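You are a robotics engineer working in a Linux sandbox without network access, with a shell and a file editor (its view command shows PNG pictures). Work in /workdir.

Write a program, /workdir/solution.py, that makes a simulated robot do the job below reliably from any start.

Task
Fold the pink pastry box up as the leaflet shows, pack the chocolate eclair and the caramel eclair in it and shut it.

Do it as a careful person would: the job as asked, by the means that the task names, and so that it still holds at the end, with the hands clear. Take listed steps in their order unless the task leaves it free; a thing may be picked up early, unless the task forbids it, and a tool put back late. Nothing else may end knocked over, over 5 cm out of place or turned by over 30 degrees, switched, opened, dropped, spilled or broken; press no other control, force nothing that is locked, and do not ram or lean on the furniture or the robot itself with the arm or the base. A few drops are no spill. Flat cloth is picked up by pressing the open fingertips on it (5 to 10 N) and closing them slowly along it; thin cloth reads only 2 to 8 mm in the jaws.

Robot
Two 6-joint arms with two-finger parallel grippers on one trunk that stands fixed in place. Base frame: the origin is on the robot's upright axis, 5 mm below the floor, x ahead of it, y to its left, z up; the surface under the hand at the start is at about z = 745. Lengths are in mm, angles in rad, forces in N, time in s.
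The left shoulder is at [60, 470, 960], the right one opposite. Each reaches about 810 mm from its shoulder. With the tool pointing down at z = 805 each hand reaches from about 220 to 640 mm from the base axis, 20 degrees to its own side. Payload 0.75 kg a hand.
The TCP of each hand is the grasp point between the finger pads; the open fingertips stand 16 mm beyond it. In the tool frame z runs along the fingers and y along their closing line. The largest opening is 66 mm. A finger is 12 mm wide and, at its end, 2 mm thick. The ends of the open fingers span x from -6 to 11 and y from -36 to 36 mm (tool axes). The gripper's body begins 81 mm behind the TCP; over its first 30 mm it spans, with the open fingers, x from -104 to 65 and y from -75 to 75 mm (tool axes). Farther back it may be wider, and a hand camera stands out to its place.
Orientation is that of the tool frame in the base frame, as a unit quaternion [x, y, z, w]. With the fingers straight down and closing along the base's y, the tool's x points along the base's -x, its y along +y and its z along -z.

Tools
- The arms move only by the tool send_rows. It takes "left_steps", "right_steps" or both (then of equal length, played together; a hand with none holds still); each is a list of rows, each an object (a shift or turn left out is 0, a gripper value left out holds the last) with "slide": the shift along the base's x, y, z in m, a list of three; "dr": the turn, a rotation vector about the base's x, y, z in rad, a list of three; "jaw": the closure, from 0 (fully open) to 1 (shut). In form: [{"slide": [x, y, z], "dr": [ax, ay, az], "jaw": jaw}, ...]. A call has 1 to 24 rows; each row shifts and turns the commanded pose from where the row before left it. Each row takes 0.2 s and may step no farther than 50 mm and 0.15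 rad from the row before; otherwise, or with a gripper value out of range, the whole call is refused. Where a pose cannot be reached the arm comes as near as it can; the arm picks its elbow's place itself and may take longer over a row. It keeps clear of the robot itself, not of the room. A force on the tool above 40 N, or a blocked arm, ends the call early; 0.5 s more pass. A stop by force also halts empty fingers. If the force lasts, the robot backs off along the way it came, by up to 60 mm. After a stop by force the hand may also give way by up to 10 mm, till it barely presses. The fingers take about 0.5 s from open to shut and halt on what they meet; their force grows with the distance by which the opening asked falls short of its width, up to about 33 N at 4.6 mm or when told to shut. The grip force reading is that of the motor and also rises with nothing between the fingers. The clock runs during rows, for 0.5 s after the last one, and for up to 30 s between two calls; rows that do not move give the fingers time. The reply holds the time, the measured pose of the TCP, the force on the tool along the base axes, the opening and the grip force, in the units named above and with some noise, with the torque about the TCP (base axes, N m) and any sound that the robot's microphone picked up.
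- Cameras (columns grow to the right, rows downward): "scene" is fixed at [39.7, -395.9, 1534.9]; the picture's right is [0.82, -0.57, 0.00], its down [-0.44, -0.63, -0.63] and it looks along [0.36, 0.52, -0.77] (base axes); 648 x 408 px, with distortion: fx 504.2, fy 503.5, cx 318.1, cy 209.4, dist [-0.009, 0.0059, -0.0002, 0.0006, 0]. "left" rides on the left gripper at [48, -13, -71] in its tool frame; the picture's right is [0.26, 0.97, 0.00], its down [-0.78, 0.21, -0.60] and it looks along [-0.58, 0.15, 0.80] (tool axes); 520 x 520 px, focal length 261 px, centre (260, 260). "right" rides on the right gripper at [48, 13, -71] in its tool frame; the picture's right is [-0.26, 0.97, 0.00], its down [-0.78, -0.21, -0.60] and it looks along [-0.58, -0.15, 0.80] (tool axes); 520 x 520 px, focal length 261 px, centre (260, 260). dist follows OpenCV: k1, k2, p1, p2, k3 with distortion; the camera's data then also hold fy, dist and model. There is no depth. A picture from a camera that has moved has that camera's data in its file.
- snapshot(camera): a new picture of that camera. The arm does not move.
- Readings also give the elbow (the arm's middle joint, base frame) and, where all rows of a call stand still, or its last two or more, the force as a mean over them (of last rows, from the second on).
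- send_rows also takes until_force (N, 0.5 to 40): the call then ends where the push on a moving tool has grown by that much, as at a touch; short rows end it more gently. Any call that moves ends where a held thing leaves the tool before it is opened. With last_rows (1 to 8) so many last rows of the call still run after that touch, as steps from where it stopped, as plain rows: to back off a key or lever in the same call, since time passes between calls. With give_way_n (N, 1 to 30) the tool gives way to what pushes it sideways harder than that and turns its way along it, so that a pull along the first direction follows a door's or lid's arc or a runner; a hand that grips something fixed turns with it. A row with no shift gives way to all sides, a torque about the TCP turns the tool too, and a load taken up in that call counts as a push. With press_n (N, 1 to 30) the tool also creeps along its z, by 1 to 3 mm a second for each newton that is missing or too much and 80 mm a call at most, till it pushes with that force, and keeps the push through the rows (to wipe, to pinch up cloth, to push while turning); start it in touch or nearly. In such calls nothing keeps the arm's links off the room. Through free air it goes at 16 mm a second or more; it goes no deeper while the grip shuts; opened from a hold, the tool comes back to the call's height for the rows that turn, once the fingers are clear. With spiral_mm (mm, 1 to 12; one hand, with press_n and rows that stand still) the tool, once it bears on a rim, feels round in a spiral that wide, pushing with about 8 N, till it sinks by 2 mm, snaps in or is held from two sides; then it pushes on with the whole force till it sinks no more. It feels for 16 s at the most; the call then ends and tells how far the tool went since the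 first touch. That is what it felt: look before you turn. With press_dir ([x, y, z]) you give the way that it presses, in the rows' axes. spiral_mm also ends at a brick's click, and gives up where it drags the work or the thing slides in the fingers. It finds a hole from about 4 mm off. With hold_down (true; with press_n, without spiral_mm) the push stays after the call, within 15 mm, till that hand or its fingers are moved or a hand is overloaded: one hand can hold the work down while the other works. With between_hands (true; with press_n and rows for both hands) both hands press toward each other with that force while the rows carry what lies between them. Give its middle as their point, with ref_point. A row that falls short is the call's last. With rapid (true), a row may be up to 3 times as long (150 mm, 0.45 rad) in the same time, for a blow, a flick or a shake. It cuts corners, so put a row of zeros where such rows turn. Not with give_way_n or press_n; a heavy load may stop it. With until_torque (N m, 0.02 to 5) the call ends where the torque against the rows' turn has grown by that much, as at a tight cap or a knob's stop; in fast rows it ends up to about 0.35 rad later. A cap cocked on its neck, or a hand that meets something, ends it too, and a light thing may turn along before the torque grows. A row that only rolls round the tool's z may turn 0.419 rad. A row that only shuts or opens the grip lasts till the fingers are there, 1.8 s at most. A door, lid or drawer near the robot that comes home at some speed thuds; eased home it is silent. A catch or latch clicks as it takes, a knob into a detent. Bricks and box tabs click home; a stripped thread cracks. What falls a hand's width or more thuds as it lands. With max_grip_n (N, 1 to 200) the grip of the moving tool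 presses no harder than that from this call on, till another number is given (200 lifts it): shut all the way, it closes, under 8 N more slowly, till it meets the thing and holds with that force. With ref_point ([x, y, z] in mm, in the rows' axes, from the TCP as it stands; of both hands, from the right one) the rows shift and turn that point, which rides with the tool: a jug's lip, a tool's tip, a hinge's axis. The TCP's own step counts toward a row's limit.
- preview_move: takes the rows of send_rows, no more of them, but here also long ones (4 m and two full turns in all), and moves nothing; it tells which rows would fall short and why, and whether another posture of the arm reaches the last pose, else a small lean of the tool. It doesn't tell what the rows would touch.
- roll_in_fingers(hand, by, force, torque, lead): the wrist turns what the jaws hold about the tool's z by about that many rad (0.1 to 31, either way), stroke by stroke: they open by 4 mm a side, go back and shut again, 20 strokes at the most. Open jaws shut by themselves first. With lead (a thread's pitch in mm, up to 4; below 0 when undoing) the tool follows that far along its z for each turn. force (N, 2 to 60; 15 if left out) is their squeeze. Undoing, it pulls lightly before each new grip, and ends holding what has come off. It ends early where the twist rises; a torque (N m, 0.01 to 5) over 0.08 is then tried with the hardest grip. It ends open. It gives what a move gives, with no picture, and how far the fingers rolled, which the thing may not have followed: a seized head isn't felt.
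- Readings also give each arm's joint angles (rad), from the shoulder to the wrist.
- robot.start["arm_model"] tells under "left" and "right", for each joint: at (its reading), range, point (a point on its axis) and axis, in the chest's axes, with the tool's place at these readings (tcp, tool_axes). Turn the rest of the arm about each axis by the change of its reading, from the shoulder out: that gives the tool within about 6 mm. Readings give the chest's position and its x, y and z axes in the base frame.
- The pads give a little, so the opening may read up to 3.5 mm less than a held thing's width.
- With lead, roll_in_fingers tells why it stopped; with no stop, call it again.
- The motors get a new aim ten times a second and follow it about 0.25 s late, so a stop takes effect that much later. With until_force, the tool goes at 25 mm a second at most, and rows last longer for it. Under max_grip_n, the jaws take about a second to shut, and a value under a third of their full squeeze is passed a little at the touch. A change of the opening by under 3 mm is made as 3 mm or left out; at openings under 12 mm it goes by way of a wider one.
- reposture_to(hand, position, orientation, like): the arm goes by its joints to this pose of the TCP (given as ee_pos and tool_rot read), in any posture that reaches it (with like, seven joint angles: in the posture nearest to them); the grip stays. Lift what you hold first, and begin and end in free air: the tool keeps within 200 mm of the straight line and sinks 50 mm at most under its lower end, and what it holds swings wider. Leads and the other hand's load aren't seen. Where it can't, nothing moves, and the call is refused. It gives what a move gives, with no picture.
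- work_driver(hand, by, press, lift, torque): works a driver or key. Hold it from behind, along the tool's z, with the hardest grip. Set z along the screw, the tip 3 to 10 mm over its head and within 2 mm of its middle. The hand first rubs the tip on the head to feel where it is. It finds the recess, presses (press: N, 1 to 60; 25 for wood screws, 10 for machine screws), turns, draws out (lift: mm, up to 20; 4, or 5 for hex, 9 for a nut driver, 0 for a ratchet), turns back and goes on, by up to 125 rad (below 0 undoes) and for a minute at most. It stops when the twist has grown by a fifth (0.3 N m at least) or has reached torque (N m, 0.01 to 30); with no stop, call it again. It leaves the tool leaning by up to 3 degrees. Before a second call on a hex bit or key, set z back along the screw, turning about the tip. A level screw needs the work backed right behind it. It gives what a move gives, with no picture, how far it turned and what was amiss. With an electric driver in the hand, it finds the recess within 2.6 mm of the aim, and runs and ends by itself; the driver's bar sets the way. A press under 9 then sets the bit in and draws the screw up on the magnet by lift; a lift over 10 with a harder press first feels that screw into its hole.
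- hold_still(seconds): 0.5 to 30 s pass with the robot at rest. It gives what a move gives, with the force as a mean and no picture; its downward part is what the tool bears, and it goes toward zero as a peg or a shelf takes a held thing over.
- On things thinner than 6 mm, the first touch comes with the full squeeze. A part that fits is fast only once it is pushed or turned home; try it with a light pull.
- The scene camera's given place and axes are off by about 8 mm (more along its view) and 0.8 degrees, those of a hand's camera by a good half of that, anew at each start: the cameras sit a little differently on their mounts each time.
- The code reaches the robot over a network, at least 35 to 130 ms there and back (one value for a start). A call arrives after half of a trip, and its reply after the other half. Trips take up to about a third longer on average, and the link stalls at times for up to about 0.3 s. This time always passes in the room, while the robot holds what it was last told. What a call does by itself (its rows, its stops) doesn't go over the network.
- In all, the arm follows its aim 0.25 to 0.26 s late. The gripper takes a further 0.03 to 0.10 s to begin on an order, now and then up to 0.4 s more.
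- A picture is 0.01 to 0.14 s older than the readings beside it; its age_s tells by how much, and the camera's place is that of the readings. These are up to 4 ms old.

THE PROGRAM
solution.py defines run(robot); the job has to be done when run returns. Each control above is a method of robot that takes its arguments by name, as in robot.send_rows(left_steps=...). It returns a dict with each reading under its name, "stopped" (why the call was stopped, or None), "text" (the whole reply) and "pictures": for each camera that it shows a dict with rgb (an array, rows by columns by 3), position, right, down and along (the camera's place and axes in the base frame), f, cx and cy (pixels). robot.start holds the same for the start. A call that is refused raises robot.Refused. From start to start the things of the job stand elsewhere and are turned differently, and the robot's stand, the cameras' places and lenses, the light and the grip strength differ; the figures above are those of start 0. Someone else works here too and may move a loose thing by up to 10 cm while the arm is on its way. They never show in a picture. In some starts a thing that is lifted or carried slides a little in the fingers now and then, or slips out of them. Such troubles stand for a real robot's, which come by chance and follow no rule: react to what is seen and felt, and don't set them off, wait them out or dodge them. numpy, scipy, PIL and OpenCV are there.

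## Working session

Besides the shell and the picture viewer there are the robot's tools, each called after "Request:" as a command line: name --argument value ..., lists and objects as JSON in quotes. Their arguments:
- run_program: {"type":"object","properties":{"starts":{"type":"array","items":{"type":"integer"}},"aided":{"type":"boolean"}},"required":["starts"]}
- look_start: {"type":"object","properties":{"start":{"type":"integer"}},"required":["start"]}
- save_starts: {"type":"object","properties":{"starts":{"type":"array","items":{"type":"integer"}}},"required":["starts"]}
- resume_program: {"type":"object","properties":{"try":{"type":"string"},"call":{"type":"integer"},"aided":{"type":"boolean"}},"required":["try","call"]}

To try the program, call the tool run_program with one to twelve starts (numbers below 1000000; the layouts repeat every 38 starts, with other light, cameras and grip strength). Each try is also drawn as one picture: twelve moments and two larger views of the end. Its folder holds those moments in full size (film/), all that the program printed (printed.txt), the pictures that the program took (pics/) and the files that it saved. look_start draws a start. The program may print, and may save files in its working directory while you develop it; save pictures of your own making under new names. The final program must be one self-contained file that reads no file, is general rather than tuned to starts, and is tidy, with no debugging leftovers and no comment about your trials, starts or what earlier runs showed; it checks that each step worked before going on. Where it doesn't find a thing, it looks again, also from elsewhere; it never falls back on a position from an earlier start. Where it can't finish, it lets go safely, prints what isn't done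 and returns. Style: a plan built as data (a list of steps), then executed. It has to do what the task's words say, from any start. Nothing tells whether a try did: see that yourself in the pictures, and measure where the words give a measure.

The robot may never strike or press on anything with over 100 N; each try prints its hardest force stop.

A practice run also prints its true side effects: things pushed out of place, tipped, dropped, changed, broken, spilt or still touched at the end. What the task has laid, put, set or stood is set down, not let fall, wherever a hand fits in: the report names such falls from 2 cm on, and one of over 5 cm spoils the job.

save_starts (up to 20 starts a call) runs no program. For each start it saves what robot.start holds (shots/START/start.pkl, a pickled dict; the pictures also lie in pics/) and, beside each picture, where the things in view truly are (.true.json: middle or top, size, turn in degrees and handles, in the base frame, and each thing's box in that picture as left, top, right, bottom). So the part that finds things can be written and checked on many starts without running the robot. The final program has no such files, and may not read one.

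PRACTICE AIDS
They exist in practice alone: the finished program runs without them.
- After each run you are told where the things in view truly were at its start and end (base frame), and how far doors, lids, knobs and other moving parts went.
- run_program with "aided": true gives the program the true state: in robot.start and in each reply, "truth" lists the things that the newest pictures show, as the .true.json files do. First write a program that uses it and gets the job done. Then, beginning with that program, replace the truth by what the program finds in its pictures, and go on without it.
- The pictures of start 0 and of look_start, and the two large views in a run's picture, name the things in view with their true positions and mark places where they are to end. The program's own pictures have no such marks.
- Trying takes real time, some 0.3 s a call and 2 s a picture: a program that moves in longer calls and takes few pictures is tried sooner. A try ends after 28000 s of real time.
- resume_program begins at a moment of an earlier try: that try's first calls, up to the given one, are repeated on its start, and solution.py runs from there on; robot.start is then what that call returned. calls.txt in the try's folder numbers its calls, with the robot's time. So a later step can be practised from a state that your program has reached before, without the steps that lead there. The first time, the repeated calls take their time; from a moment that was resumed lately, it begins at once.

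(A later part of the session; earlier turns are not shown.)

```bash
cd /workdir && cat src/g_hands.py src/k_plan.py src/b_shape.py
```

```text
# ---------------------------------------------------------------- holding and carrying

FRONTWARD = vec(0, -1, 0)
LID_HELD = -10


def at(p, R, gap=None, force=(0, 0, 0)):
    return Key(pose(p, R), gap, force)


def finger_at(p, R, toward, gap, force=(0, 0, 0)):
    """The key that puts at p the one fingertip that lies toward a direction."""
    return at(p - R[:, 1] * np.sign(R[:, 1] @ toward) * gap / 2, R, gap, force)


def inward(hand, tilt, camera_side):
    """Tool axes that lean from a hand's own side toward the middle of the box."""
    return tool(90 - 90 * SIDE[hand], tilt, camera_side)


def resting_on(x, y, z, R):
    """The pose at which the shut fingers just touch a level face."""
    return pose((x, y, z - points_of(hand_parts(LEFT, pose(R=R), 0)[:2])[:, 2].min()), R)


def touching(name, angles, spot, R, gap=0, finger=0):
    """The pose at which a finger (-1 or 1; 0 for both) touches a panel's outer face near a spot of the flat blank."""
    frame, panel = folded(angles)[name], PANELS[name]
    start, card = apply(frame, (*spot, 0)) - R[:, 1] * finger * gap / 2, apply(frame, panel.points - UP * CARD / 2)
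    near, far = -3, 40
    for _ in range(9):
        middle = (near + far) / 2
        parts = [part for part, side in zip(hand_parts(LEFT, pose(start - frame[:3, 2] * middle, R), gap), (-1, 1)) if side != -finger]
        points = np.minimum(apply(inv(frame), points_of(parts)), (np.inf, np.inf, CARD / 2))
        near, far = (middle, far) if min(distance_to(parts, card).min(), panel.solid.distance(points).min()) < 0 else (near, middle)
    return pose(start - frame[:3, 2] * far, R)


class Hands(Bench):
    """Moves given in the box frame, and the ways in which one hand steadies the box for the other."""

    def __init__(self, robot):
        super().__init__(robot)
        self.holding = dict.fromkeys(HANDS)
        self.locked = set()

    def frame(self, name, **angles):
        return folded({**self.angles, **angles})[name]

    def here(self, hand):
        return inv(self.place) @ self.rig.goal(hand)

    def reach(self, hand, T, gap=OPEN, later=()):
        """Takes a hand to a pose by a clear way, in a posture that suits the keys that come later."""
        self.travel(hand, self.place @ T, gap, [self.place @ key.T for key in later])

    def together(self, tracks, speed=60, rows=1):
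        self.rig.trace({hand: [Key(self.place @ key.T, key.gap, self.place[:3, :3] @ key.force) for key in keys]
                        for hand, keys in tracks.items()}, speed, rows)

    def go(self, hand, *keys, speed=60, rows=1):
        """Moves one hand. If the other one pins the box down, it braces against this one's push."""
        tracks, other = {hand: keys}, OTHER[hand]
        if self.holding[other] == "down":
            tracks[other] = [Key(self.here(other), None, (-0.6 * key.force[0], -0.6 * key.force[1], self.rig.force[other][2])) for key in keys]
        self.together(tracks, speed, rows)

    def shift(self, hand, by=(0, 0, 0), gap=None, force=(0, 0, 0), speed=60, rows=1):
        self.go(hand, Key(pose(by) @ self.here(hand), gap, force), speed=speed, rows=rows)

    def draw_back(self, hand, by):
        self.shift(hand, -by * self.here(hand)[:3, 2], speed=80)

    def sinking(self, hand):
        """How much higher the fingertips rest than they were told to."""
        return self.rig.tip(hand)[2, 3] - self.rig.goal(hand)[2, 3]

    def check_grip(self, hand, what, plies=1):
        self.rig.wait(0.4)
        if not 2.6 * plies - 1.9 < self.rig.gap(hand) < 3 * plies + 5:
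            raise Failure(f"the {hand} hand has no hold of the {what} (opening {self.rig.gap(hand):.1f})")

    def pin_down(self, hand, x, y, R, newtons=16):
        self.let_go(hand)
        T = resting_on(x, y, CARD, R)
        self.reach(hand, pose(15 * UP) @ T, 0)
        self.go(hand, Key(T), Key(T, None, -newtons * UP), speed=40)
        self.holding[hand] = "down"

    def hold_front(self, hand, aside):
        """Pinches the upright front wall from above and leans on it."""
        if self.holding[hand] != "front":
            self.let_go(hand)
            lean = rot((np.radians(90 - self.angles["front"]), 0, 0))
            T = pose(apply(self.frame("front"), (-SIDE[hand] * aside, -82, CARD / 2)), lean @ inward(hand, 45, UP))
            upright = at((-SIDE[hand] * aside, -51.5, 32), inward(hand, 45, UP))
            self.reach(hand, pose(45 * lean[:, 2]) @ T, 24, [Key(T), upright])
            self.go(hand, Key(T), Key(T, 0))
            self.holding[hand] = "front"
            self.check_grip(hand, "front wall")
            self.go(hand, upright)
            self.shift(hand, force=-7 * UP, rows=2)

    def lid_grip(self, hand, x, before=CARD, behind=0.0, force=0, **angles):
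        """The key of a hand that reaches round the lid from its side, its fingertips so far before and behind the outer face."""
        s = -SIDE[hand]
        T = self.frame("lid", **angles) @ pose((s * x, 163, (before - behind) / 2), axes_from((-s * sin(68), -cos(68), 0), (0, 1, 0)))
        return Key(T, before + behind if before > CARD else 0, (-s * force, 0, 0))

    def hold_lid(self, hand):
        """Pinches the upright lid from the side. A wing that is folded up already is squeezed flat onto the lid."""
        if self.holding[hand] in ("lid", "wing"):
            return
        self.let_go(hand)
        if self.angles[hand + " wing"] < 45:
            self.reach(hand, self.lid_grip(hand, 135).T, 40, [self.lid_grip(hand, 50)])
            self.go(hand, Key(self.lid_grip(hand, 50).T), self.lid_grip(hand, 50))
            self.holding[hand] = "lid"
            self.check_grip(hand, "lid")
        else:
            def pushing(angle, force):
                x = 73.5 + 33 * cos(angle) + 1.5 * sin(angle)
                return self.lid_grip(hand, x, 1.5 + 33 * sin(angle) - 1.5 * cos(angle), np.interp(x, (45, 60), (2, 13)), force)

            self.reach(hand, self.lid_grip(hand, 115, 38, 10).T, 48, [self.lid_grip(hand, 41), self.lid_grip(hand, 41, lid=5)])
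            self.go(hand, self.lid_grip(hand, 95, 36, 13))
            self.holding[hand] = "wing"
            self.go(hand, *(pushing(angle, 3) for angle in range(70, 131, 15)), pushing(145, 2), pushing(160, 0), self.lid_grip(hand, 41), speed=40)
            self.expect(4, {hand + " wing": 172})
            self.check_grip(hand, "folded wing", 2)
        self.go(hand, Key(self.frame("lid", lid=LID_HELD) @ inv(self.frame("lid")) @ self.here(hand), None, -2 * UP))
        self.expect(6, {"lid": LID_HELD})

    def let_go(self, hand):
        held, self.holding[hand] = self.holding[hand], None
        T = self.here(hand)
        if held == "down":
            self.go(hand, Key(T), Key(pose(25 * UP) @ T))
        elif held == "front":
            self.go(hand, Key(T), Key(T, 24))
            self.shift(hand, 45 * UP)
            if not self.locked:
                self.expect(15, {"front": 55})
        elif held == "lid":
            self.shift(hand, gap=32)
            self.go(hand, Key(self.lid_grip(hand, 135).T))
        elif held == "wing":
            self.go(hand, *(self.lid_grip(hand, *station) for station in ((43, 15, 3), (48, 32, 5), (55, 54, 12), (110, 54, 12))), speed=50)
            self.expect(12, {hand + " wing": 100})

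    def carry(self, hand, place):
        """Slides the box by what the hand holds of it."""
        T, force = self.here(hand), self.rig.force[hand]
        if np.abs(difference(place, self.place) * WEIGHTS).max() > 6:
            self.go(hand, Key(T))
            self.place = place
            self.go(hand, Key(T), Key(T, None, force), speed=50)

    def bring(self, place):
        """Slides the folded box to a place by its front wall, lets go and looks at it."""
        if np.abs(difference(self.place, place) * WEIGHTS).max() > 15:
            self.stand_by(RIGHT)
            self.hold_front(LEFT, 15)
            self.carry(LEFT, place)
        self.let_go(LEFT)
        self.look(RIGHT, LEFT, spread=8, anew=True)

    def withdraw(self):
        """Lets go of everything and takes both hands out of the box's way."""
        for hand in sorted(HANDS, key=lambda hand: bool(self.holding[hand])):
            if not self.holding[hand]:
                self.shift(hand, gap=max(self.rig.gap(hand), 24) if self.rig.gap(hand) > 1 else None)
                self.shift(hand, 25 * UP - 45 * self.here(hand)[:3, 2], speed=50)
            self.let_go(hand)
        for hand in HANDS:
            self.rig.grip(hand, self.rig.opening[hand], 200)
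            self.stand_by(hand)


# ---------------------------------------------------------------- the plan

Step = namedtuple("Step", "name action arguments", defaults=((),))
ATTEMPTS = 3
PLAN = [
    Step("find the flat box", Packer.find_blank),
    Step("calibrate the arms on it", Packer.survey, (VANTAGES[0],)),
    Step("find the tray and the free part of the table", Packer.map_table),
    Step("make room between the arms", Packer.make_room),
    Step("slide the flat box between the arms", Packer.slide_blank),
    Step("calibrate the arms there", Packer.survey, (VANTAGES[1],)),
    Step("fold up the back wall", Packer.raise_back),
    Step("fold up the front wall", Packer.raise_front),
    Step("fold in the right back ear", Packer.fold_ear, (RIGHT, "back")),
    Step("fold in the right front ear", Packer.fold_ear, (RIGHT, "front")),
    Step("fold in the left front ear", Packer.fold_ear, (LEFT, "front")),
    Step("fold in the left back ear", Packer.fold_ear, (LEFT, "back")),
    Step("set the back wall upright", Packer.straighten_back, (LEFT,)),
    Step("fold and lock the left side", Packer.fold_side, (LEFT,)),
    Step("fold and lock the right side", Packer.fold_side, (RIGHT,)),
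    Step("pack the chocolate eclair", Packer.pack, ("chocolate",)),
    Step("pack the caramel eclair", Packer.pack, ("caramel",)),
    Step("fold the lid's left wing", Packer.fold_wing, (LEFT,)),
    Step("fold the lid's right wing", Packer.fold_wing, (RIGHT,)),
    Step("fold the tuck flap", Packer.fold_flap),
    Step("lower the lid", Packer.swing_lid),
    Step("press the lid shut", Packer.press_lid),
    Step("put the tray back", Packer.return_tray),
    Step("take the hands away", Packer.withdraw),
]


def attempt(packer, action, *arguments):
    """Runs an action, which checks its own result; gives what went wrong, or None."""
    try:
        action(packer, *arguments)
    except (Failure, packer.robot.Refused) as trouble:
        return trouble


def recover(packer):
    """Takes the hands off after a mishap and finds out how the box stands now."""
    return [attempt(packer, Packer.withdraw), packer.table and attempt(packer, Packer.look, *HANDS)]


def run(robot):
    packer = Packer(robot)
    for number, step in enumerate(PLAN):
        for _ in range(ATTEMPTS):
            trouble = attempt(packer, step.action, *step.arguments)
            if trouble is None:
                break
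            print(f"Could not {step.name}: {trouble}.")
            recover(packer)
        else:
            print("Not done: " + "; ".join(step.name for step in PLAN[number:]) + ".")
            return


# ---------------------------------------------------------------- clearances

def block(*values):
    """Every combination of one value from each list."""
    return np.stack(np.meshgrid(*values, indexing="ij"), -1).reshape(-1, len(values)).astype(float)


class Solid:
    """A convex part, given as its faces' planes and as points along its edges."""

    def __init__(self, corners, step=9.0):
        hull = ConvexHull(corners)
        self.corners = corners
        self.planes = np.unique(hull.equations.round(4), axis=0)
        edges = {tuple(sorted((face[i - 1], face[i]))) for face in hull.simplices for i in range(3)}
        self.points = np.unique(np.vstack([
            np.linspace(corners[a], corners[b], 2 + int(np.linalg.norm(corners[a] - corners[b]) / step)) for a, b in edges]), axis=0)

    def distance(self, points):
        return (points @ self.planes[:, :3].T + self.planes[:, 3]).max(-1)


FINGER = np.vstack([block((-5, 5), (0, 2), (0,)), block((-23, 15), (5, 22), (-50,)),
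                    block((-30, 27), (6, 26), (-65,)), block((-22, 18), (6, 26), (-92,))])
FINGERS = {side: Solid(FINGER * (1, side, 1), 5.0) for side in (-1, 1)}
HAND_BODY = {hand: [Solid(block(*extent), 14.0) for extent in (
    ((-20, 20), (-76, 76), (-120, -92)), ((18, 63), (-12 * SIDE[hand] - 13, -12 * SIDE[hand] + 13), (-113, -87)),
    ((-117, -58), (-31, 31), (-155, -107)), ((-60, 20), (-22, 22), (-160, -105)), ((-32, 32), (-32, 32), (-240, -150)))]
    for hand in HANDS}
LIMBS = [Solid(block((-90, 45), (-50, 50), (-60, 340)), 40), Solid(block((-36, 36), (-36, 36), (0, 300)), 40)]
STAND = Solid(block((-250, 175), (-605, 605), (795, 837)), 60)


def hand_parts(hand, T, gap):
    """The fingers and then the body of a hand, each with its pose."""
    return ([(FINGERS[side], T @ pose((0, side * gap / 2, 0))) for side in (-1, 1)]
            + [(solid, T) for solid in HAND_BODY[hand]])


def limb_parts(hand, q):
    elbow, wrist, _ = links(hand, q)
    return [(solid, pose(a, axes_from(b - a, wrist - shoulder(hand))))
            for solid, a, b in zip(LIMBS, (shoulder(hand), elbow), (elbow, wrist))]


def points_of(parts):
    return np.vstack([apply(T, solid.points) for solid, T in parts])


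def distance_to(parts, points):
    return np.min([solid.distance(apply(inv(T), points)) for solid, T in parts], axis=0)


def hands_apart(a, b):
    return min(distance_to(a, points_of(b)).min(), distance_to(b, points_of(a)).min())
```

```bash
cd /workdir && cat src/c_rig.py; cat hook.py; cat stub.sh sumr.sh lg.sh ed.py dry.py film.py
```

```text
# ---------------------------------------------------------------- motion

LEVERS = vec(500, 500, 450, 200, 220, 120)
WEIGHTS = vec(1, 1, 1, 100, 100, 100)
GIVE = 0.3
DETOURS = vec((0, 0, 50), (0, 0, 120), (0, 70, 20), (-40, 70, 90), (-40, 150, 60), (0, 120, 200))


class Failure(Exception):
    """A step could not be done."""


Key = namedtuple("Key", "T gap force", defaults=(None, (0, 0, 0)))
Key.__doc__ = "A fingertip pose, the opening there (None: as before) and the force that the hand exerts."


def closure(gap):
    return float(np.clip(1 - gap / OPEN, 0, 1))


def row_number(text):
    found = re.search(r"rows? (\d+)", str(text))
    return max(1, int(found.group(1))) if found else 1


class Rig:
    """Moves the fingertips of both hands along true poses, making up for the joints' friction."""

    def __init__(self, robot):
        self.robot = robot
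        self.reply = robot.start
        self.arms = {hand: Arm(hand) for hand in HANDS}
        self.aim, self.command, self.adrift = {}, {}, set()
        self.drag = {hand: np.zeros(6) for hand in HANDS}
        self.force = {hand: np.zeros(3) for hand in HANDS}
        self.opening = {hand: OPEN for hand in HANDS}
        self.loads = {hand: [] for hand in HANDS}
        self.sounds = []
        self.lose_track()

    def note(self, reply):
        self.reply = reply
        self.sounds += [str(value) for key, value in reply.items() if "sound" in key or "heard" in key]

    def joints(self, hand):
        listed = np.delete(self.reply[hand + "_joint angles"], 2)
        read = pose(self.reply[hand + "_ee_pos"], Rotation.from_quat(self.reply[hand + "_tool_rot"]).as_matrix())
        points, axes = joint_lines(hand, listed)
        J = np.hstack([np.cross(axes, read[:3, 3] - points), axes]).T * WEIGHTS[:, None]
        miss = difference(read, forward(hand, listed)) * WEIGHTS
        return listed + np.linalg.solve(J.T @ J + 900 * np.eye(6), J.T @ miss)

    def tip(self, hand):
        return self.arms[hand].tip(self.joints(hand))

    def goal(self, hand):
        return self.arms[hand].tip(self.aim[hand])

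    def gap(self, hand):
        return self.reply[hand + "_finger_gap"]

    def anchor(self, hand, q, T):
        """Gives the arm an absolute command, so that the rows that follow start from a known pose."""
        self.note(self.robot.reposture_to(hand=hand, position=T[:3, 3].tolist(), like=np.insert(q, 2, 0).tolist(),
                                          orientation=Rotation.from_matrix(T[:3, :3]).as_quat().tolist()))
        self.aim[hand], self.command[hand] = q, T
        self.adrift.discard(hand)

    def at_rest(self, hand):
        """The joint readings, and the command that keeps the arm there."""
        q = self.joints(hand)
        return q, forward(hand, q - 0.75 * SAG * weight_torques(hand, q))

    def lose_track(self, hands=HANDS):
        for hand in hands:
            self.aim[hand], self.command[hand] = self.at_rest(hand)
            self.adrift.add(hand)

    def row(self, hand, q, gap, force):
        J = jacobian(hand, q) * WEIGHTS[:, None]
        loaded = q + SOFTNESS * (force @ J[:3]) / 1000
        change = q - self.aim[hand] + np.linalg.solve(J.T @ J + 25 * np.eye(6), GIVE * (force - self.force[hand]) @ J[:3])
        if self.force[hand][2] == force[2] < -5 and np.abs(q - self.aim[hand]).max() < 1e-4:
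            change[1] = 0
        self.drag[hand], self.force[hand] = np.clip(self.drag[hand] + change / 0.001, -1, 1), force
        weight = weight_torques(hand, q)
        T = forward(hand, loaded + (FRICTION + LOAD_FRICTION * np.abs(weight)) * self.drag[hand] - SAG * weight)
        step = difference(T, self.command[hand])
        step /= max(1, np.linalg.norm(step[:3]) / 49, np.linalg.norm(step[3:]) / 0.148)
        old = self.command[hand]
        self.aim[hand], self.command[hand] = q, pose(old[:3, 3] + step[:3], rot(step[3:]) @ old[:3, :3])
        self.opening[hand] = gap
        return {"slide": (step[:3] / 1000).tolist(), "dr": step[3:].tolist(), "jaw": closure(gap)}

    def play(self, paths):
        """Plays one (joints, opening, force) a row for each hand; a hand without a path holds still."""
        moving, count = list(paths), max(len(path) for path in paths.values())
        paths = {hand: paths.get(hand) or [(self.aim[hand], self.opening[hand], self.force[hand])] * count for hand in HANDS}
        done = 0
        while done < count:
            rows = {hand: [(self.row(hand, *state), self.aim[hand], self.command[hand]) for state in path[done:done + 24]]
                    for hand, path in paths.items()}
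            self.note(self.robot.send_rows(**{hand + "_steps": [row[0] for row in rows[hand]] for hand in HANDS}))
            short = [row_number(value) for key, value in self.reply.items() if "out of reach" in key]
            if self.reply["stopped"]:
                done += self.rows_before_stop()
            elif short:
                # A row through a straight wrist can fall short; the arm gets past it by its joints.
                self.lose_track(moving)
                for hand in moving:
                    self.anchor(hand, *rows[hand][min(short) - 1][1:])
                done += min(short)
            else:
                done += 24

    def rows_before_stop(self):
        """Card that slips out of the jaws doesn't end a move; any other stop does."""
        why = self.reply["stopped"]
        self.lose_track()
        if "left the tool" not in why:
            raise Failure(why)
        return row_number(why)

    def trace(self, tracks, speed=60, rows=1):
        """Moves each hand along straight lines through its keys, at a speed in mm a second. The hands keep in step."""
        tracks = {hand: [Key(self.goal(hand), self.opening[hand], self.force[hand]), *keys] for hand, keys in tracks.items()}
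        turn, lengths = min(0.12, 0.04 + speed / 1000), []
        for keys in tracks.values():
            lengths.append([0])
            for i, (T, gap, force) in enumerate(keys[1:]):
                last, step = keys[i], difference(T, keys[i].T)
                keys[i + 1] = Key(T, last.gap if gap is None else gap, vec(*force))
                lengths[-1].append(max(np.linalg.norm(step[:3]) / (0.2 * speed), np.linalg.norm(step[3:]) / turn,
                                       abs(keys[i + 1].gap - last.gap) / 9, np.linalg.norm(force - last.force) / 5, 1e-3))
        marks = np.cumsum(np.max(lengths, 0))
        moments = np.interp(np.linspace(0, marks[-1], max(rows, int(np.ceil(marks[-1]))) + 1)[1:], marks, range(len(marks)))
        paths = {hand: [(self.aim[hand],)] for hand in tracks}
        for moment in moments:
            states, i = {}, min(int(moment), len(marks) - 2)
            for hand, keys in tracks.items():
                a, b, t, last = keys[i], keys[i + 1], moment - i, paths[hand][-1][0]
                q, miss = self.arms[hand].follow(blend(a.T, b.T, t), last)
                if np.linalg.norm(miss[:3]) > 2 or np.linalg.norm(miss[3:]) > 0.3:
                    raise Failure(f"the {hand} hand cannot reach {b.T[:3, 3].round()}")
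                states[hand] = last, q, a.gap + (b.gap - a.gap) * t, a.force + (b.force - a.force) * t
            pieces = 1 + int(max(np.abs(q - last).max() for last, q, _, _ in states.values()) / 0.25)
            for hand, (last, q, gap, force) in states.items():
                paths[hand] += [(between, gap, force) for between in np.linspace(last, q, pieces + 1)[1:]]
        self.play({hand: path[1:] for hand, path in paths.items()})

    def swing(self, hand, postures, gap):
        """Moves an arm by its joints through the given joint vectors. The jaws narrow before that, or widen after it."""
        narrow = min(gap, self.opening[hand])
        path = [self.aim[hand]] * (1 + round((self.opening[hand] - narrow) / 30))
        for q in postures:
            poses = [forward(hand, p) for p in np.linspace(path[-1], q, 13)]
            steps = np.array([difference(b, a) for a, b in zip(poses, poses[1:])]) * 12
            count = max(1, np.linalg.norm(steps[:, :3], axis=1).max() / 30, np.linalg.norm(steps[:, 3:], axis=1).max() / 0.135,
                        np.abs(q - path[-1]).max() / 0.2)
            path += [*np.linspace(path[-1], q, int(np.ceil(count)) + 1)[1:], q]
        rows = [(q, narrow) for q in path[1:-1]] + [(path[-1], gap)] * (1 + int((gap - narrow) / 40))
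        self.play({hand: [(*row, np.zeros(3)) for row in rows]})

    def wait(self, seconds):
        self.play({LEFT: [(self.aim[LEFT], self.opening[LEFT], self.force[LEFT])] * round(seconds / 0.2)})

    def grip(self, hand, gap, newtons):
        """Sets one hand's opening, and the most that its fingers may squeeze from now on."""
        self.opening[hand] = gap
        self.note(self.robot.send_rows(**{hand + "_steps": [{"jaw": closure(gap)}]}, max_grip_n=newtons))
        if self.reply["stopped"]:
            self.rows_before_stop()

    def lag(self, hand):
        return apart(self.tip(hand), self.goal(hand))

    def posture(self, hand, tip, later=()):
        """The joint readings for a pose from which the later poses can be followed best."""
        arm = self.arms[hand]

        def strain(q):
            cost = 0.05 * (q[3]**2 + 0.5 * q[5]**2 + np.abs(q - self.aim[hand]).max())
            for a, b in zip([tip, *later], later):
                steps = 1 + int(np.abs(difference(b, a) * WEIGHTS).max() / 20)
                for t in np.linspace(0, 1, steps + 1)[1:]:
                    last, (q, miss) = q, arm.follow(blend(a, b, t), q)
                    cost += ((q - last)**2).sum() + np.linalg.norm(miss * WEIGHTS) / 10
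            return cost

        ends = arm.postures(tip)
        if not ends:
            raise Failure(f"the {hand} hand cannot reach {tip[:3, 3].round()}")
        return min(ends, key=strain)

    def clearance(self, hand, q, gap, obstacles, table):
        """How far a hand, its load and its forearm stay from obstacle points, from the table and from the robot's stand."""
        T = self.arms[hand].tip(q)
        parts = hand_parts(hand, T, gap) + [(solid, T) for solid in self.loads[hand]]
        own = points_of(parts)
        elbow, wrist, _ = links(hand, q)
        along = np.clip((obstacles - elbow) @ (wrist - elbow) / FOREARM**2, 0, 1)
        forearm = np.linalg.norm(obstacles - elbow - along[:, None] * (wrist - elbow), axis=1).min() - 35
        return min(distance_to(parts, obstacles).min(), forearm, STAND.distance(own).min(), own[:, 2].min() - table)

    def travel(self, hand, end, gap, obstacles, table):
        """Takes an arm to a posture by the shortest clear way through a few raised or withdrawn ones."""
        if hand in self.adrift:
            self.anchor(hand, *self.at_rest(hand))
        arm, start = self.arms[hand], self.aim[hand]
        narrow = min(gap, self.opening[hand])
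        tight = [(arm.tip(q), self.clearance(hand, q, narrow, obstacles, table)) for q in (start, end)]

        def free(a, b):
            for q in np.linspace(a, b, 3 + int(np.abs((b - a) * LEVERS).max() / 10))[1:]:
                away = [(room, apart(arm.tip(q), T)) for T, room in tight]
                needed = min(15, *(max(room - 1.5 + 0.1 * d, min(6, room - 3 + 0.4 * d)) for room, d in away))
                if self.clearance(hand, q, narrow, obstacles, table) < needed:
                    return False
            return True

        nodes = [start, end]
        for q in np.linspace(start, end, 3):
            T = arm.tip(q)
            for shift in [-50 * T[:3, 2], *(DETOURS * (1, SIDE[hand], 1))]:
                nodes.append(np.clip(arm.follow(pose(shift) @ T, q)[0], JOINT_LOW + 0.04, JOINT_HIGH - 0.04))
        spans = np.linalg.norm((np.array(nodes)[:, None] - nodes) * LEVERS, axis=2) + 30
        routes, reached = [(0, 0, [0])], set()
        while routes:
            _, length, route = heapq.heappop(routes)
            if route[-1] in reached or len(route) > 1 and not free(nodes[route[-2]], nodes[route[-1]]):
                continue
            if route[-1] == 1:
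                return self.swing(hand, [nodes[i] for i in route[1:]], gap)
            reached.add(route[-1])
            for i in set(range(len(nodes))) - reached:
                heapq.heappush(routes, (length + spans[route[-1], i] + spans[i, 1], length + spans[route[-1], i], route + [i]))
        raise Failure(f"the {hand} hand finds no clear way to {arm.tip(end)[:3, 3].round()}")
import traceback
def fmt(*a): return ' '.join(' '.join(map(str,a)).split()).replace('. ',' ').replace('.]',']').replace('[ ','[').replace(' ]',']')
def pr(*a): print(fmt(*a))
SH={n:{'front':'F','back':'B','lid':'lid','flap':'flap'}.get(n) or ''.join(w[0] for w in n.split()) for n in NAMES}
ANG={}; THINGS={}; SEEN={}; D=type('D',(),dict(log=None,b=None,calls=0,n=0,shots=[]))
def absorb(r):
    for t in r.get('truth') or []:
        THINGS[t['name']]=t
        if 'now' in t: ANG[t['name'][16:].replace(' wall top',' top').replace(' wall','').replace('lid wing','wing').replace('tuck ','')]=t['now']
def true_place(z):
    t=THINGS.get('pink pastry box'); return t and (pose([*t['centre'][:2],z],rot_z(deg(t['yaw']))),t['tilt'])
def log(*a):
    if D.log: print(fmt(*a),file=D.log)
def both(*a): pr(*a); log(*a)
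def where(skip=('go','together','trace','swing','play','note','shift','run','attempt','dev_run','call','<lambda>','where','grip','wait','glance','wrapped')):
    return ' '.join(f'{f.name}:{f.lineno}' for f in traceback.extract_stack() if '/src/' in f.filename and f.name not in skip)
def pack_shot(s): return s[0],{**s[1],'rgb':cv2.imencode('.png',np.ascontiguousarray(s[1]['rgb']),[cv2.IMWRITE_PNG_COMPRESSION,1])[1]},s[2]
def unpack_shot(s): return s[0],{**s[1],'rgb':cv2.imdecode(s[1]['rgb'],1)},s[2]
def state(b,light=False):
    v={k:x for k,x in vars(b).items() if k not in('robot','rig','sighting')+(('shots','table','surveys') if light else ())}
    if 'shots' in v: v['shots']=[pack_shot(s) for s in v['shots']] if not b.table else []
    g={k:x for k,x in vars(b.rig).items() if k not in('robot','arms','loads')}; g['reply']={k:x for k,x in g['reply'].items() if k!='pictures'}
    return v,{h:dict(vars(a)) for h,a in b.rig.arms.items()},g,dict(ANG),dict(THINGS)
def restore(st,robot=None):
    b=Packer(type('R',(),{'start':pickle.load(open('/workdir/shots/0/start.pkl','rb'))})); vars(b).update(st[0]); b.robot=b.rig.robot=robot
    b.shots=[unpack_shot(s) if s[1]['rgb'].ndim<3 else s for s in b.shots]
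    for h in HANDS: vars(b.rig.arms[h]).update(st[1][h])
    b.places.pop('packing',None)
    if len(st)>2: vars(b.rig).update(st[2]); ANG.update(st[3]); THINGS.update(st[4])
    return b
class Proxy:
    def __init__(s,r): s.r=r; s.start=r.start; s.Refused=r.Refused; absorb(r.start)
    def __getattr__(s,n):
        def call(**k):
            r=getattr(s.r,n)(**k); D.calls+=1; absorb(r); return r
        return call
_note=Rig.note
def note(g,r):
    _note(g,r)
    if not D.log: return
    B=D.b.place; o=f"#{D.calls} t{r['time_s']:.0f} {where()} |"
    for h in HANDS:
        p=(inv(B)@g.tip(h))[:3,3]; e=p-(inv(B)@g.goal(h))[:3,3]; v=np.r_[g.tip(h)[:3,3],g.gap(h),g.force[h]]
        if np.abs(v-SEEN.get(h,0)).max()>1: SEEN[h]=v; o+=f" {h[0]}{p.round()} e{e.round(1)} F{(B[:3,:3].T@r[h+'_ft_force']).round(0)} g{g.gap(h):.1f}"
    t=true_place(B[2,3])
    if t:
        v=np.r_[t[0][:2,3],np.degrees(yaw_of(t[0])),t[1]]
        if np.abs(v-SEEN.get('box',0)).max()>1.5: SEEN['box']=v; o+=f" box{v.round()} d{(inv(B)@t[0])[:2,3].round()}"
    for k,v in ANG.items():
        if abs(v-SEEN.get(k,0))>2: SEEN[k]=v; o+=f' {SH[k]}={v:.0f}'
    log(o)
    for k,v in r.items():
        if v and not k.startswith(('left_','right_','chest','stopped in')) and 'allow a turn' not in k and k not in('stops so far','text','time_s','truth','pictures','arm_model'): both(f'  #{D.calls}',where(),k,':',v)
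Rig.note=note
_shoot=Bench.shoot
def shoot(b,c):
    s=_shoot(b,c)
    if D.log: pickle.dump((pack_shot(s),state(b,True),where()),open(f'shot_{D.calls:04d}.pkl','wb')); D.shots.append(D.calls)
    return s
Bench.shoot=shoot
_glance=Bench.glance
def glance(b,*a,**k):
    if not D.log: return _glance(b,*a,**k)
    D.shots=[]; before=b.place; t0=time.process_time(); ok=_glance(b,*a,**k); s=b.sighting; t=true_place(b.height)
    pickle.dump((D.shots,a,k),open(f'glance_{D.calls:04d}.pkl','wb'))
    o=f'  look#{D.calls} {where()} {time.process_time()-t0:.0f}s '
    pl=lambda T:f'{T[:2,3].round()}{np.degrees(yaw_of(T)):.0f}'
    if ok: o+=f"sh{s.share():.2f} n{s.matched.sum()} moved{pl(inv(before)@b.place)}"
    else: o+='BAD'
    if t: o+=' err'+pl(inv(t[0])@b.place)
    o+=''.join(f" {SH[n]}={v:.0f}/{ANG.get(n,np.nan):.0f}" for n,v in b.angles.items() if abs(v-ANG.get(n,v))>4)
    both(o); return ok
Bench.glance=glance
_play=Rig.play
def play(g,paths):
    if not any(s in where() for s in getattr(D,'slow',())): return _play(g,paths)
    n=max(map(len,paths.values()))
    for i in range(0,n,D.chunk):
        _play(g,{h:p[i:i+D.chunk] for h,p in paths.items()})
        for c in D.cams: D.b.shoot(c)
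Rig.play=play
def dev_run(robot,until=99,skip=(),tries=1,slow=(),chunk=2,cams=(),pre=''):
    D.slow,D.chunk,D.cams=slow,chunk,cams
    sys.stdout=open('out.txt','w',buffering=1); D.log=open('log.txt','w',buffering=1); robot=Proxy(robot); first=0
    mark=lambda r:[r['time_s'],*r['left_ee_pos'],*r['right_ee_pos']]
    if robot.start['time_s']>0:
        c=[(np.abs(vec(*json.load(open(f))[1:])-mark(robot.start)).sum(),f) for f in sorted(glob.glob('/workdir/runs/*/step_*.json'))]; f=min(c)[1]
        first=int(f[-7:-5]); D.calls=json.load(open(f))[0]; b=restore(pickle.load(open(f[:-4]+'pkl','rb')),robot); pr('resumed',min(c))
    else: b=Packer(robot)
    D.b=b; exec(pre)
    for i,step in enumerate(PLAN):
        if i<first or i in skip: continue
        if i>first:
            r=robot.hold_still(seconds=.5); json.dump([D.calls,*mark(r)],open(f'step_{i:02d}.json','w')); pickle.dump(state(b),open(f'step_{i:02d}.pkl','wb'))
        both(f"== {i} {step.name} call {D.calls} t{b.rig.reply['time_s']:.0f} at {b.place[:2,3].round()}{np.degrees(yaw_of(b.place)):.0f}")
        if i>until: return b
        for k in range(tries):
            try: step.action(b,*step.arguments); break
            except Exception as e:
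                both('FAIL',repr(e),[f'{f.name}:{f.lineno}' for f in traceback.extract_tb(e.__traceback__)][1:])
                if k==tries-1 or not isinstance(e,(Failure,robot.Refused)):
                    for c in('scene',*HANDS): b.shoot(c)
                    return
                both('  recovery',recover(b))
    both('DONE',f"t{b.rig.reply['time_s']:.0f}",*(f'{SH[k]}={v:.0f}' for k,v in ANG.items())); return b
#!/bin/sh
# usage: stub.sh "until=5, tries=2"
printf 'import sys; sys.path.insert(0,"/workdir")\nimport dev\ndef run(robot): dev.dev_run(robot,%s)\n' "$1" > /workdir/solution.py
#!/bin/sh
# usage: sumr.sh RUN : failures, stops and ends of each start
for d in /workdir/runs/$1_*; do echo "# ${d##*/}: $(awk '/^==/{s=$2" c"$(NF-4)} /FAIL|BAD|stopped|recovery|DONE|thud|crack/{sub(/Failure/,""); if(/DONE/) print $1,$2; else print "["s"] "$0}' $d/out.txt | sed "s/'//g" | cut -c1-${2:-230})"; done
#!/bin/sh
# usage: lg.sh RUN_START STEP [END-PATTERN] : a step's log, shortened
sed -n "/== $2 /,/${3:-FAIL\\|^== $(($2+1)) }/p" /workdir/runs/$(echo $1 | sed 's/_/_start/')/log.txt | sed -E 's/ reach:[0-9]+//; s/ travel:[0-9]+ travel:[0-9]+/ >/; s/^(#[0-9]+) t[0-9]+ [a-z_]+/\1 /' | grep -v "stops so far" | cut -c1-${W:-200}
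def sub(name,old,new,count=1):
    import glob
    p=glob.glob(f'/workdir/src/{name}_*.py')[0] if len(name)==1 else name; s=open(p).read()
    assert s.count(old)>=1 and (count!=1 or s.count(old)==1),(p,s.count(old),old)
    open(p,'w').write(s.replace(old,new))
def redef(name,fn,new):
    "replaces a whole function or method"
    import glob,ast
    p=glob.glob(f'/workdir/src/{name}_*.py')[0]; s=open(p).read(); L=s.split('\n')
    n=[x for x in ast.walk(ast.parse(s)) if isinstance(x,ast.FunctionDef) and x.name==fn]; assert len(n)==1,(fn,len(n))
    L[n[0].lineno-1:n[0].end_lineno+(0 if new else 1)]=new.strip('\n').split('\n') if new else []; open(p,'w').write('\n'.join(L))
import os; os.environ['OPENBLAS_NUM_THREADS']='1'
from ideal import *
def load(run,step,ideal=True):
    b=restore(pickle.load(open(f'/workdir/runs/{run}/step_{step:02d}.pkl','rb')))
    if ideal: b.__class__=Ideal; g=b.rig; g.__class__=IRig; g.quick=False; g.low=vec(99,99,99); g.jump=0; g.warn={}
    return b
def shot(run,n):
    s,st,w=pickle.load(open(f'/workdir/runs/{run}/shot_{n:04d}.pkl','rb')); return restore(st),unpack_shot(s),w
def shots(run): return sorted(int(f[-8:-4]) for f in glob.glob(f'/workdir/runs/{run}/shot_*.pkl'))
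def boxclear(h,T,gap,angles,skip=()):
    P=hand_parts(h,T,gap); out={(n,i):distance_to([p],apply(F,PANELS[n].points)).min()-1.5 for n,F in folded(angles).items() if n not in skip for i,p in enumerate(P)}
    n=min(out,key=out.get); return round(float(out[n]),1),SH[n[0]],n[1]
pl=lambda T:fmt(f'{T[:2,3].round()}{np.degrees(yaw_of(T)):.0f}')
# usage: film.py RUN_START pattern camera [every] [cols] [scale]: montage of shots, scene ones cropped round the box
from dry import *
from mont import mont
run=sys.argv[1].replace('_','_start'); ims=[];L=[]
for n in shots(run):
    s,st,w=pickle.load(open(f'/workdir/runs/{run}/shot_{n:04d}.pkl','rb'))
    if re.search(sys.argv[2],f'{n} {w}') and s[0] in sys.argv[3]:
        b,sh,w=shot(run,n); im=sh[1]['rgb'][...,::-1]
        if s[0]=='scene':
            v=b.develop(sh); c=v.pixels(apply(b.place,(0,0,50))); r=230*v.focal[0]/np.linalg.norm(v.T[:3,3]-b.place[:3,3]); k=260/r
            im=cv2.warpAffine(np.ascontiguousarray(im),np.array([[k,0,260-k*c[0]],[0,k,260-k*c[1]]]),(520,520),flags=cv2.INTER_CUBIC)
        ims.append(im); L.append(n)
a=sys.argv[4:]+['1','4','.7'][len(sys.argv)-4:]; mont(ims[::int(a[0])],int(a[1]),'v/a.png',float(a[2]),L[::int(a[0])])
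```

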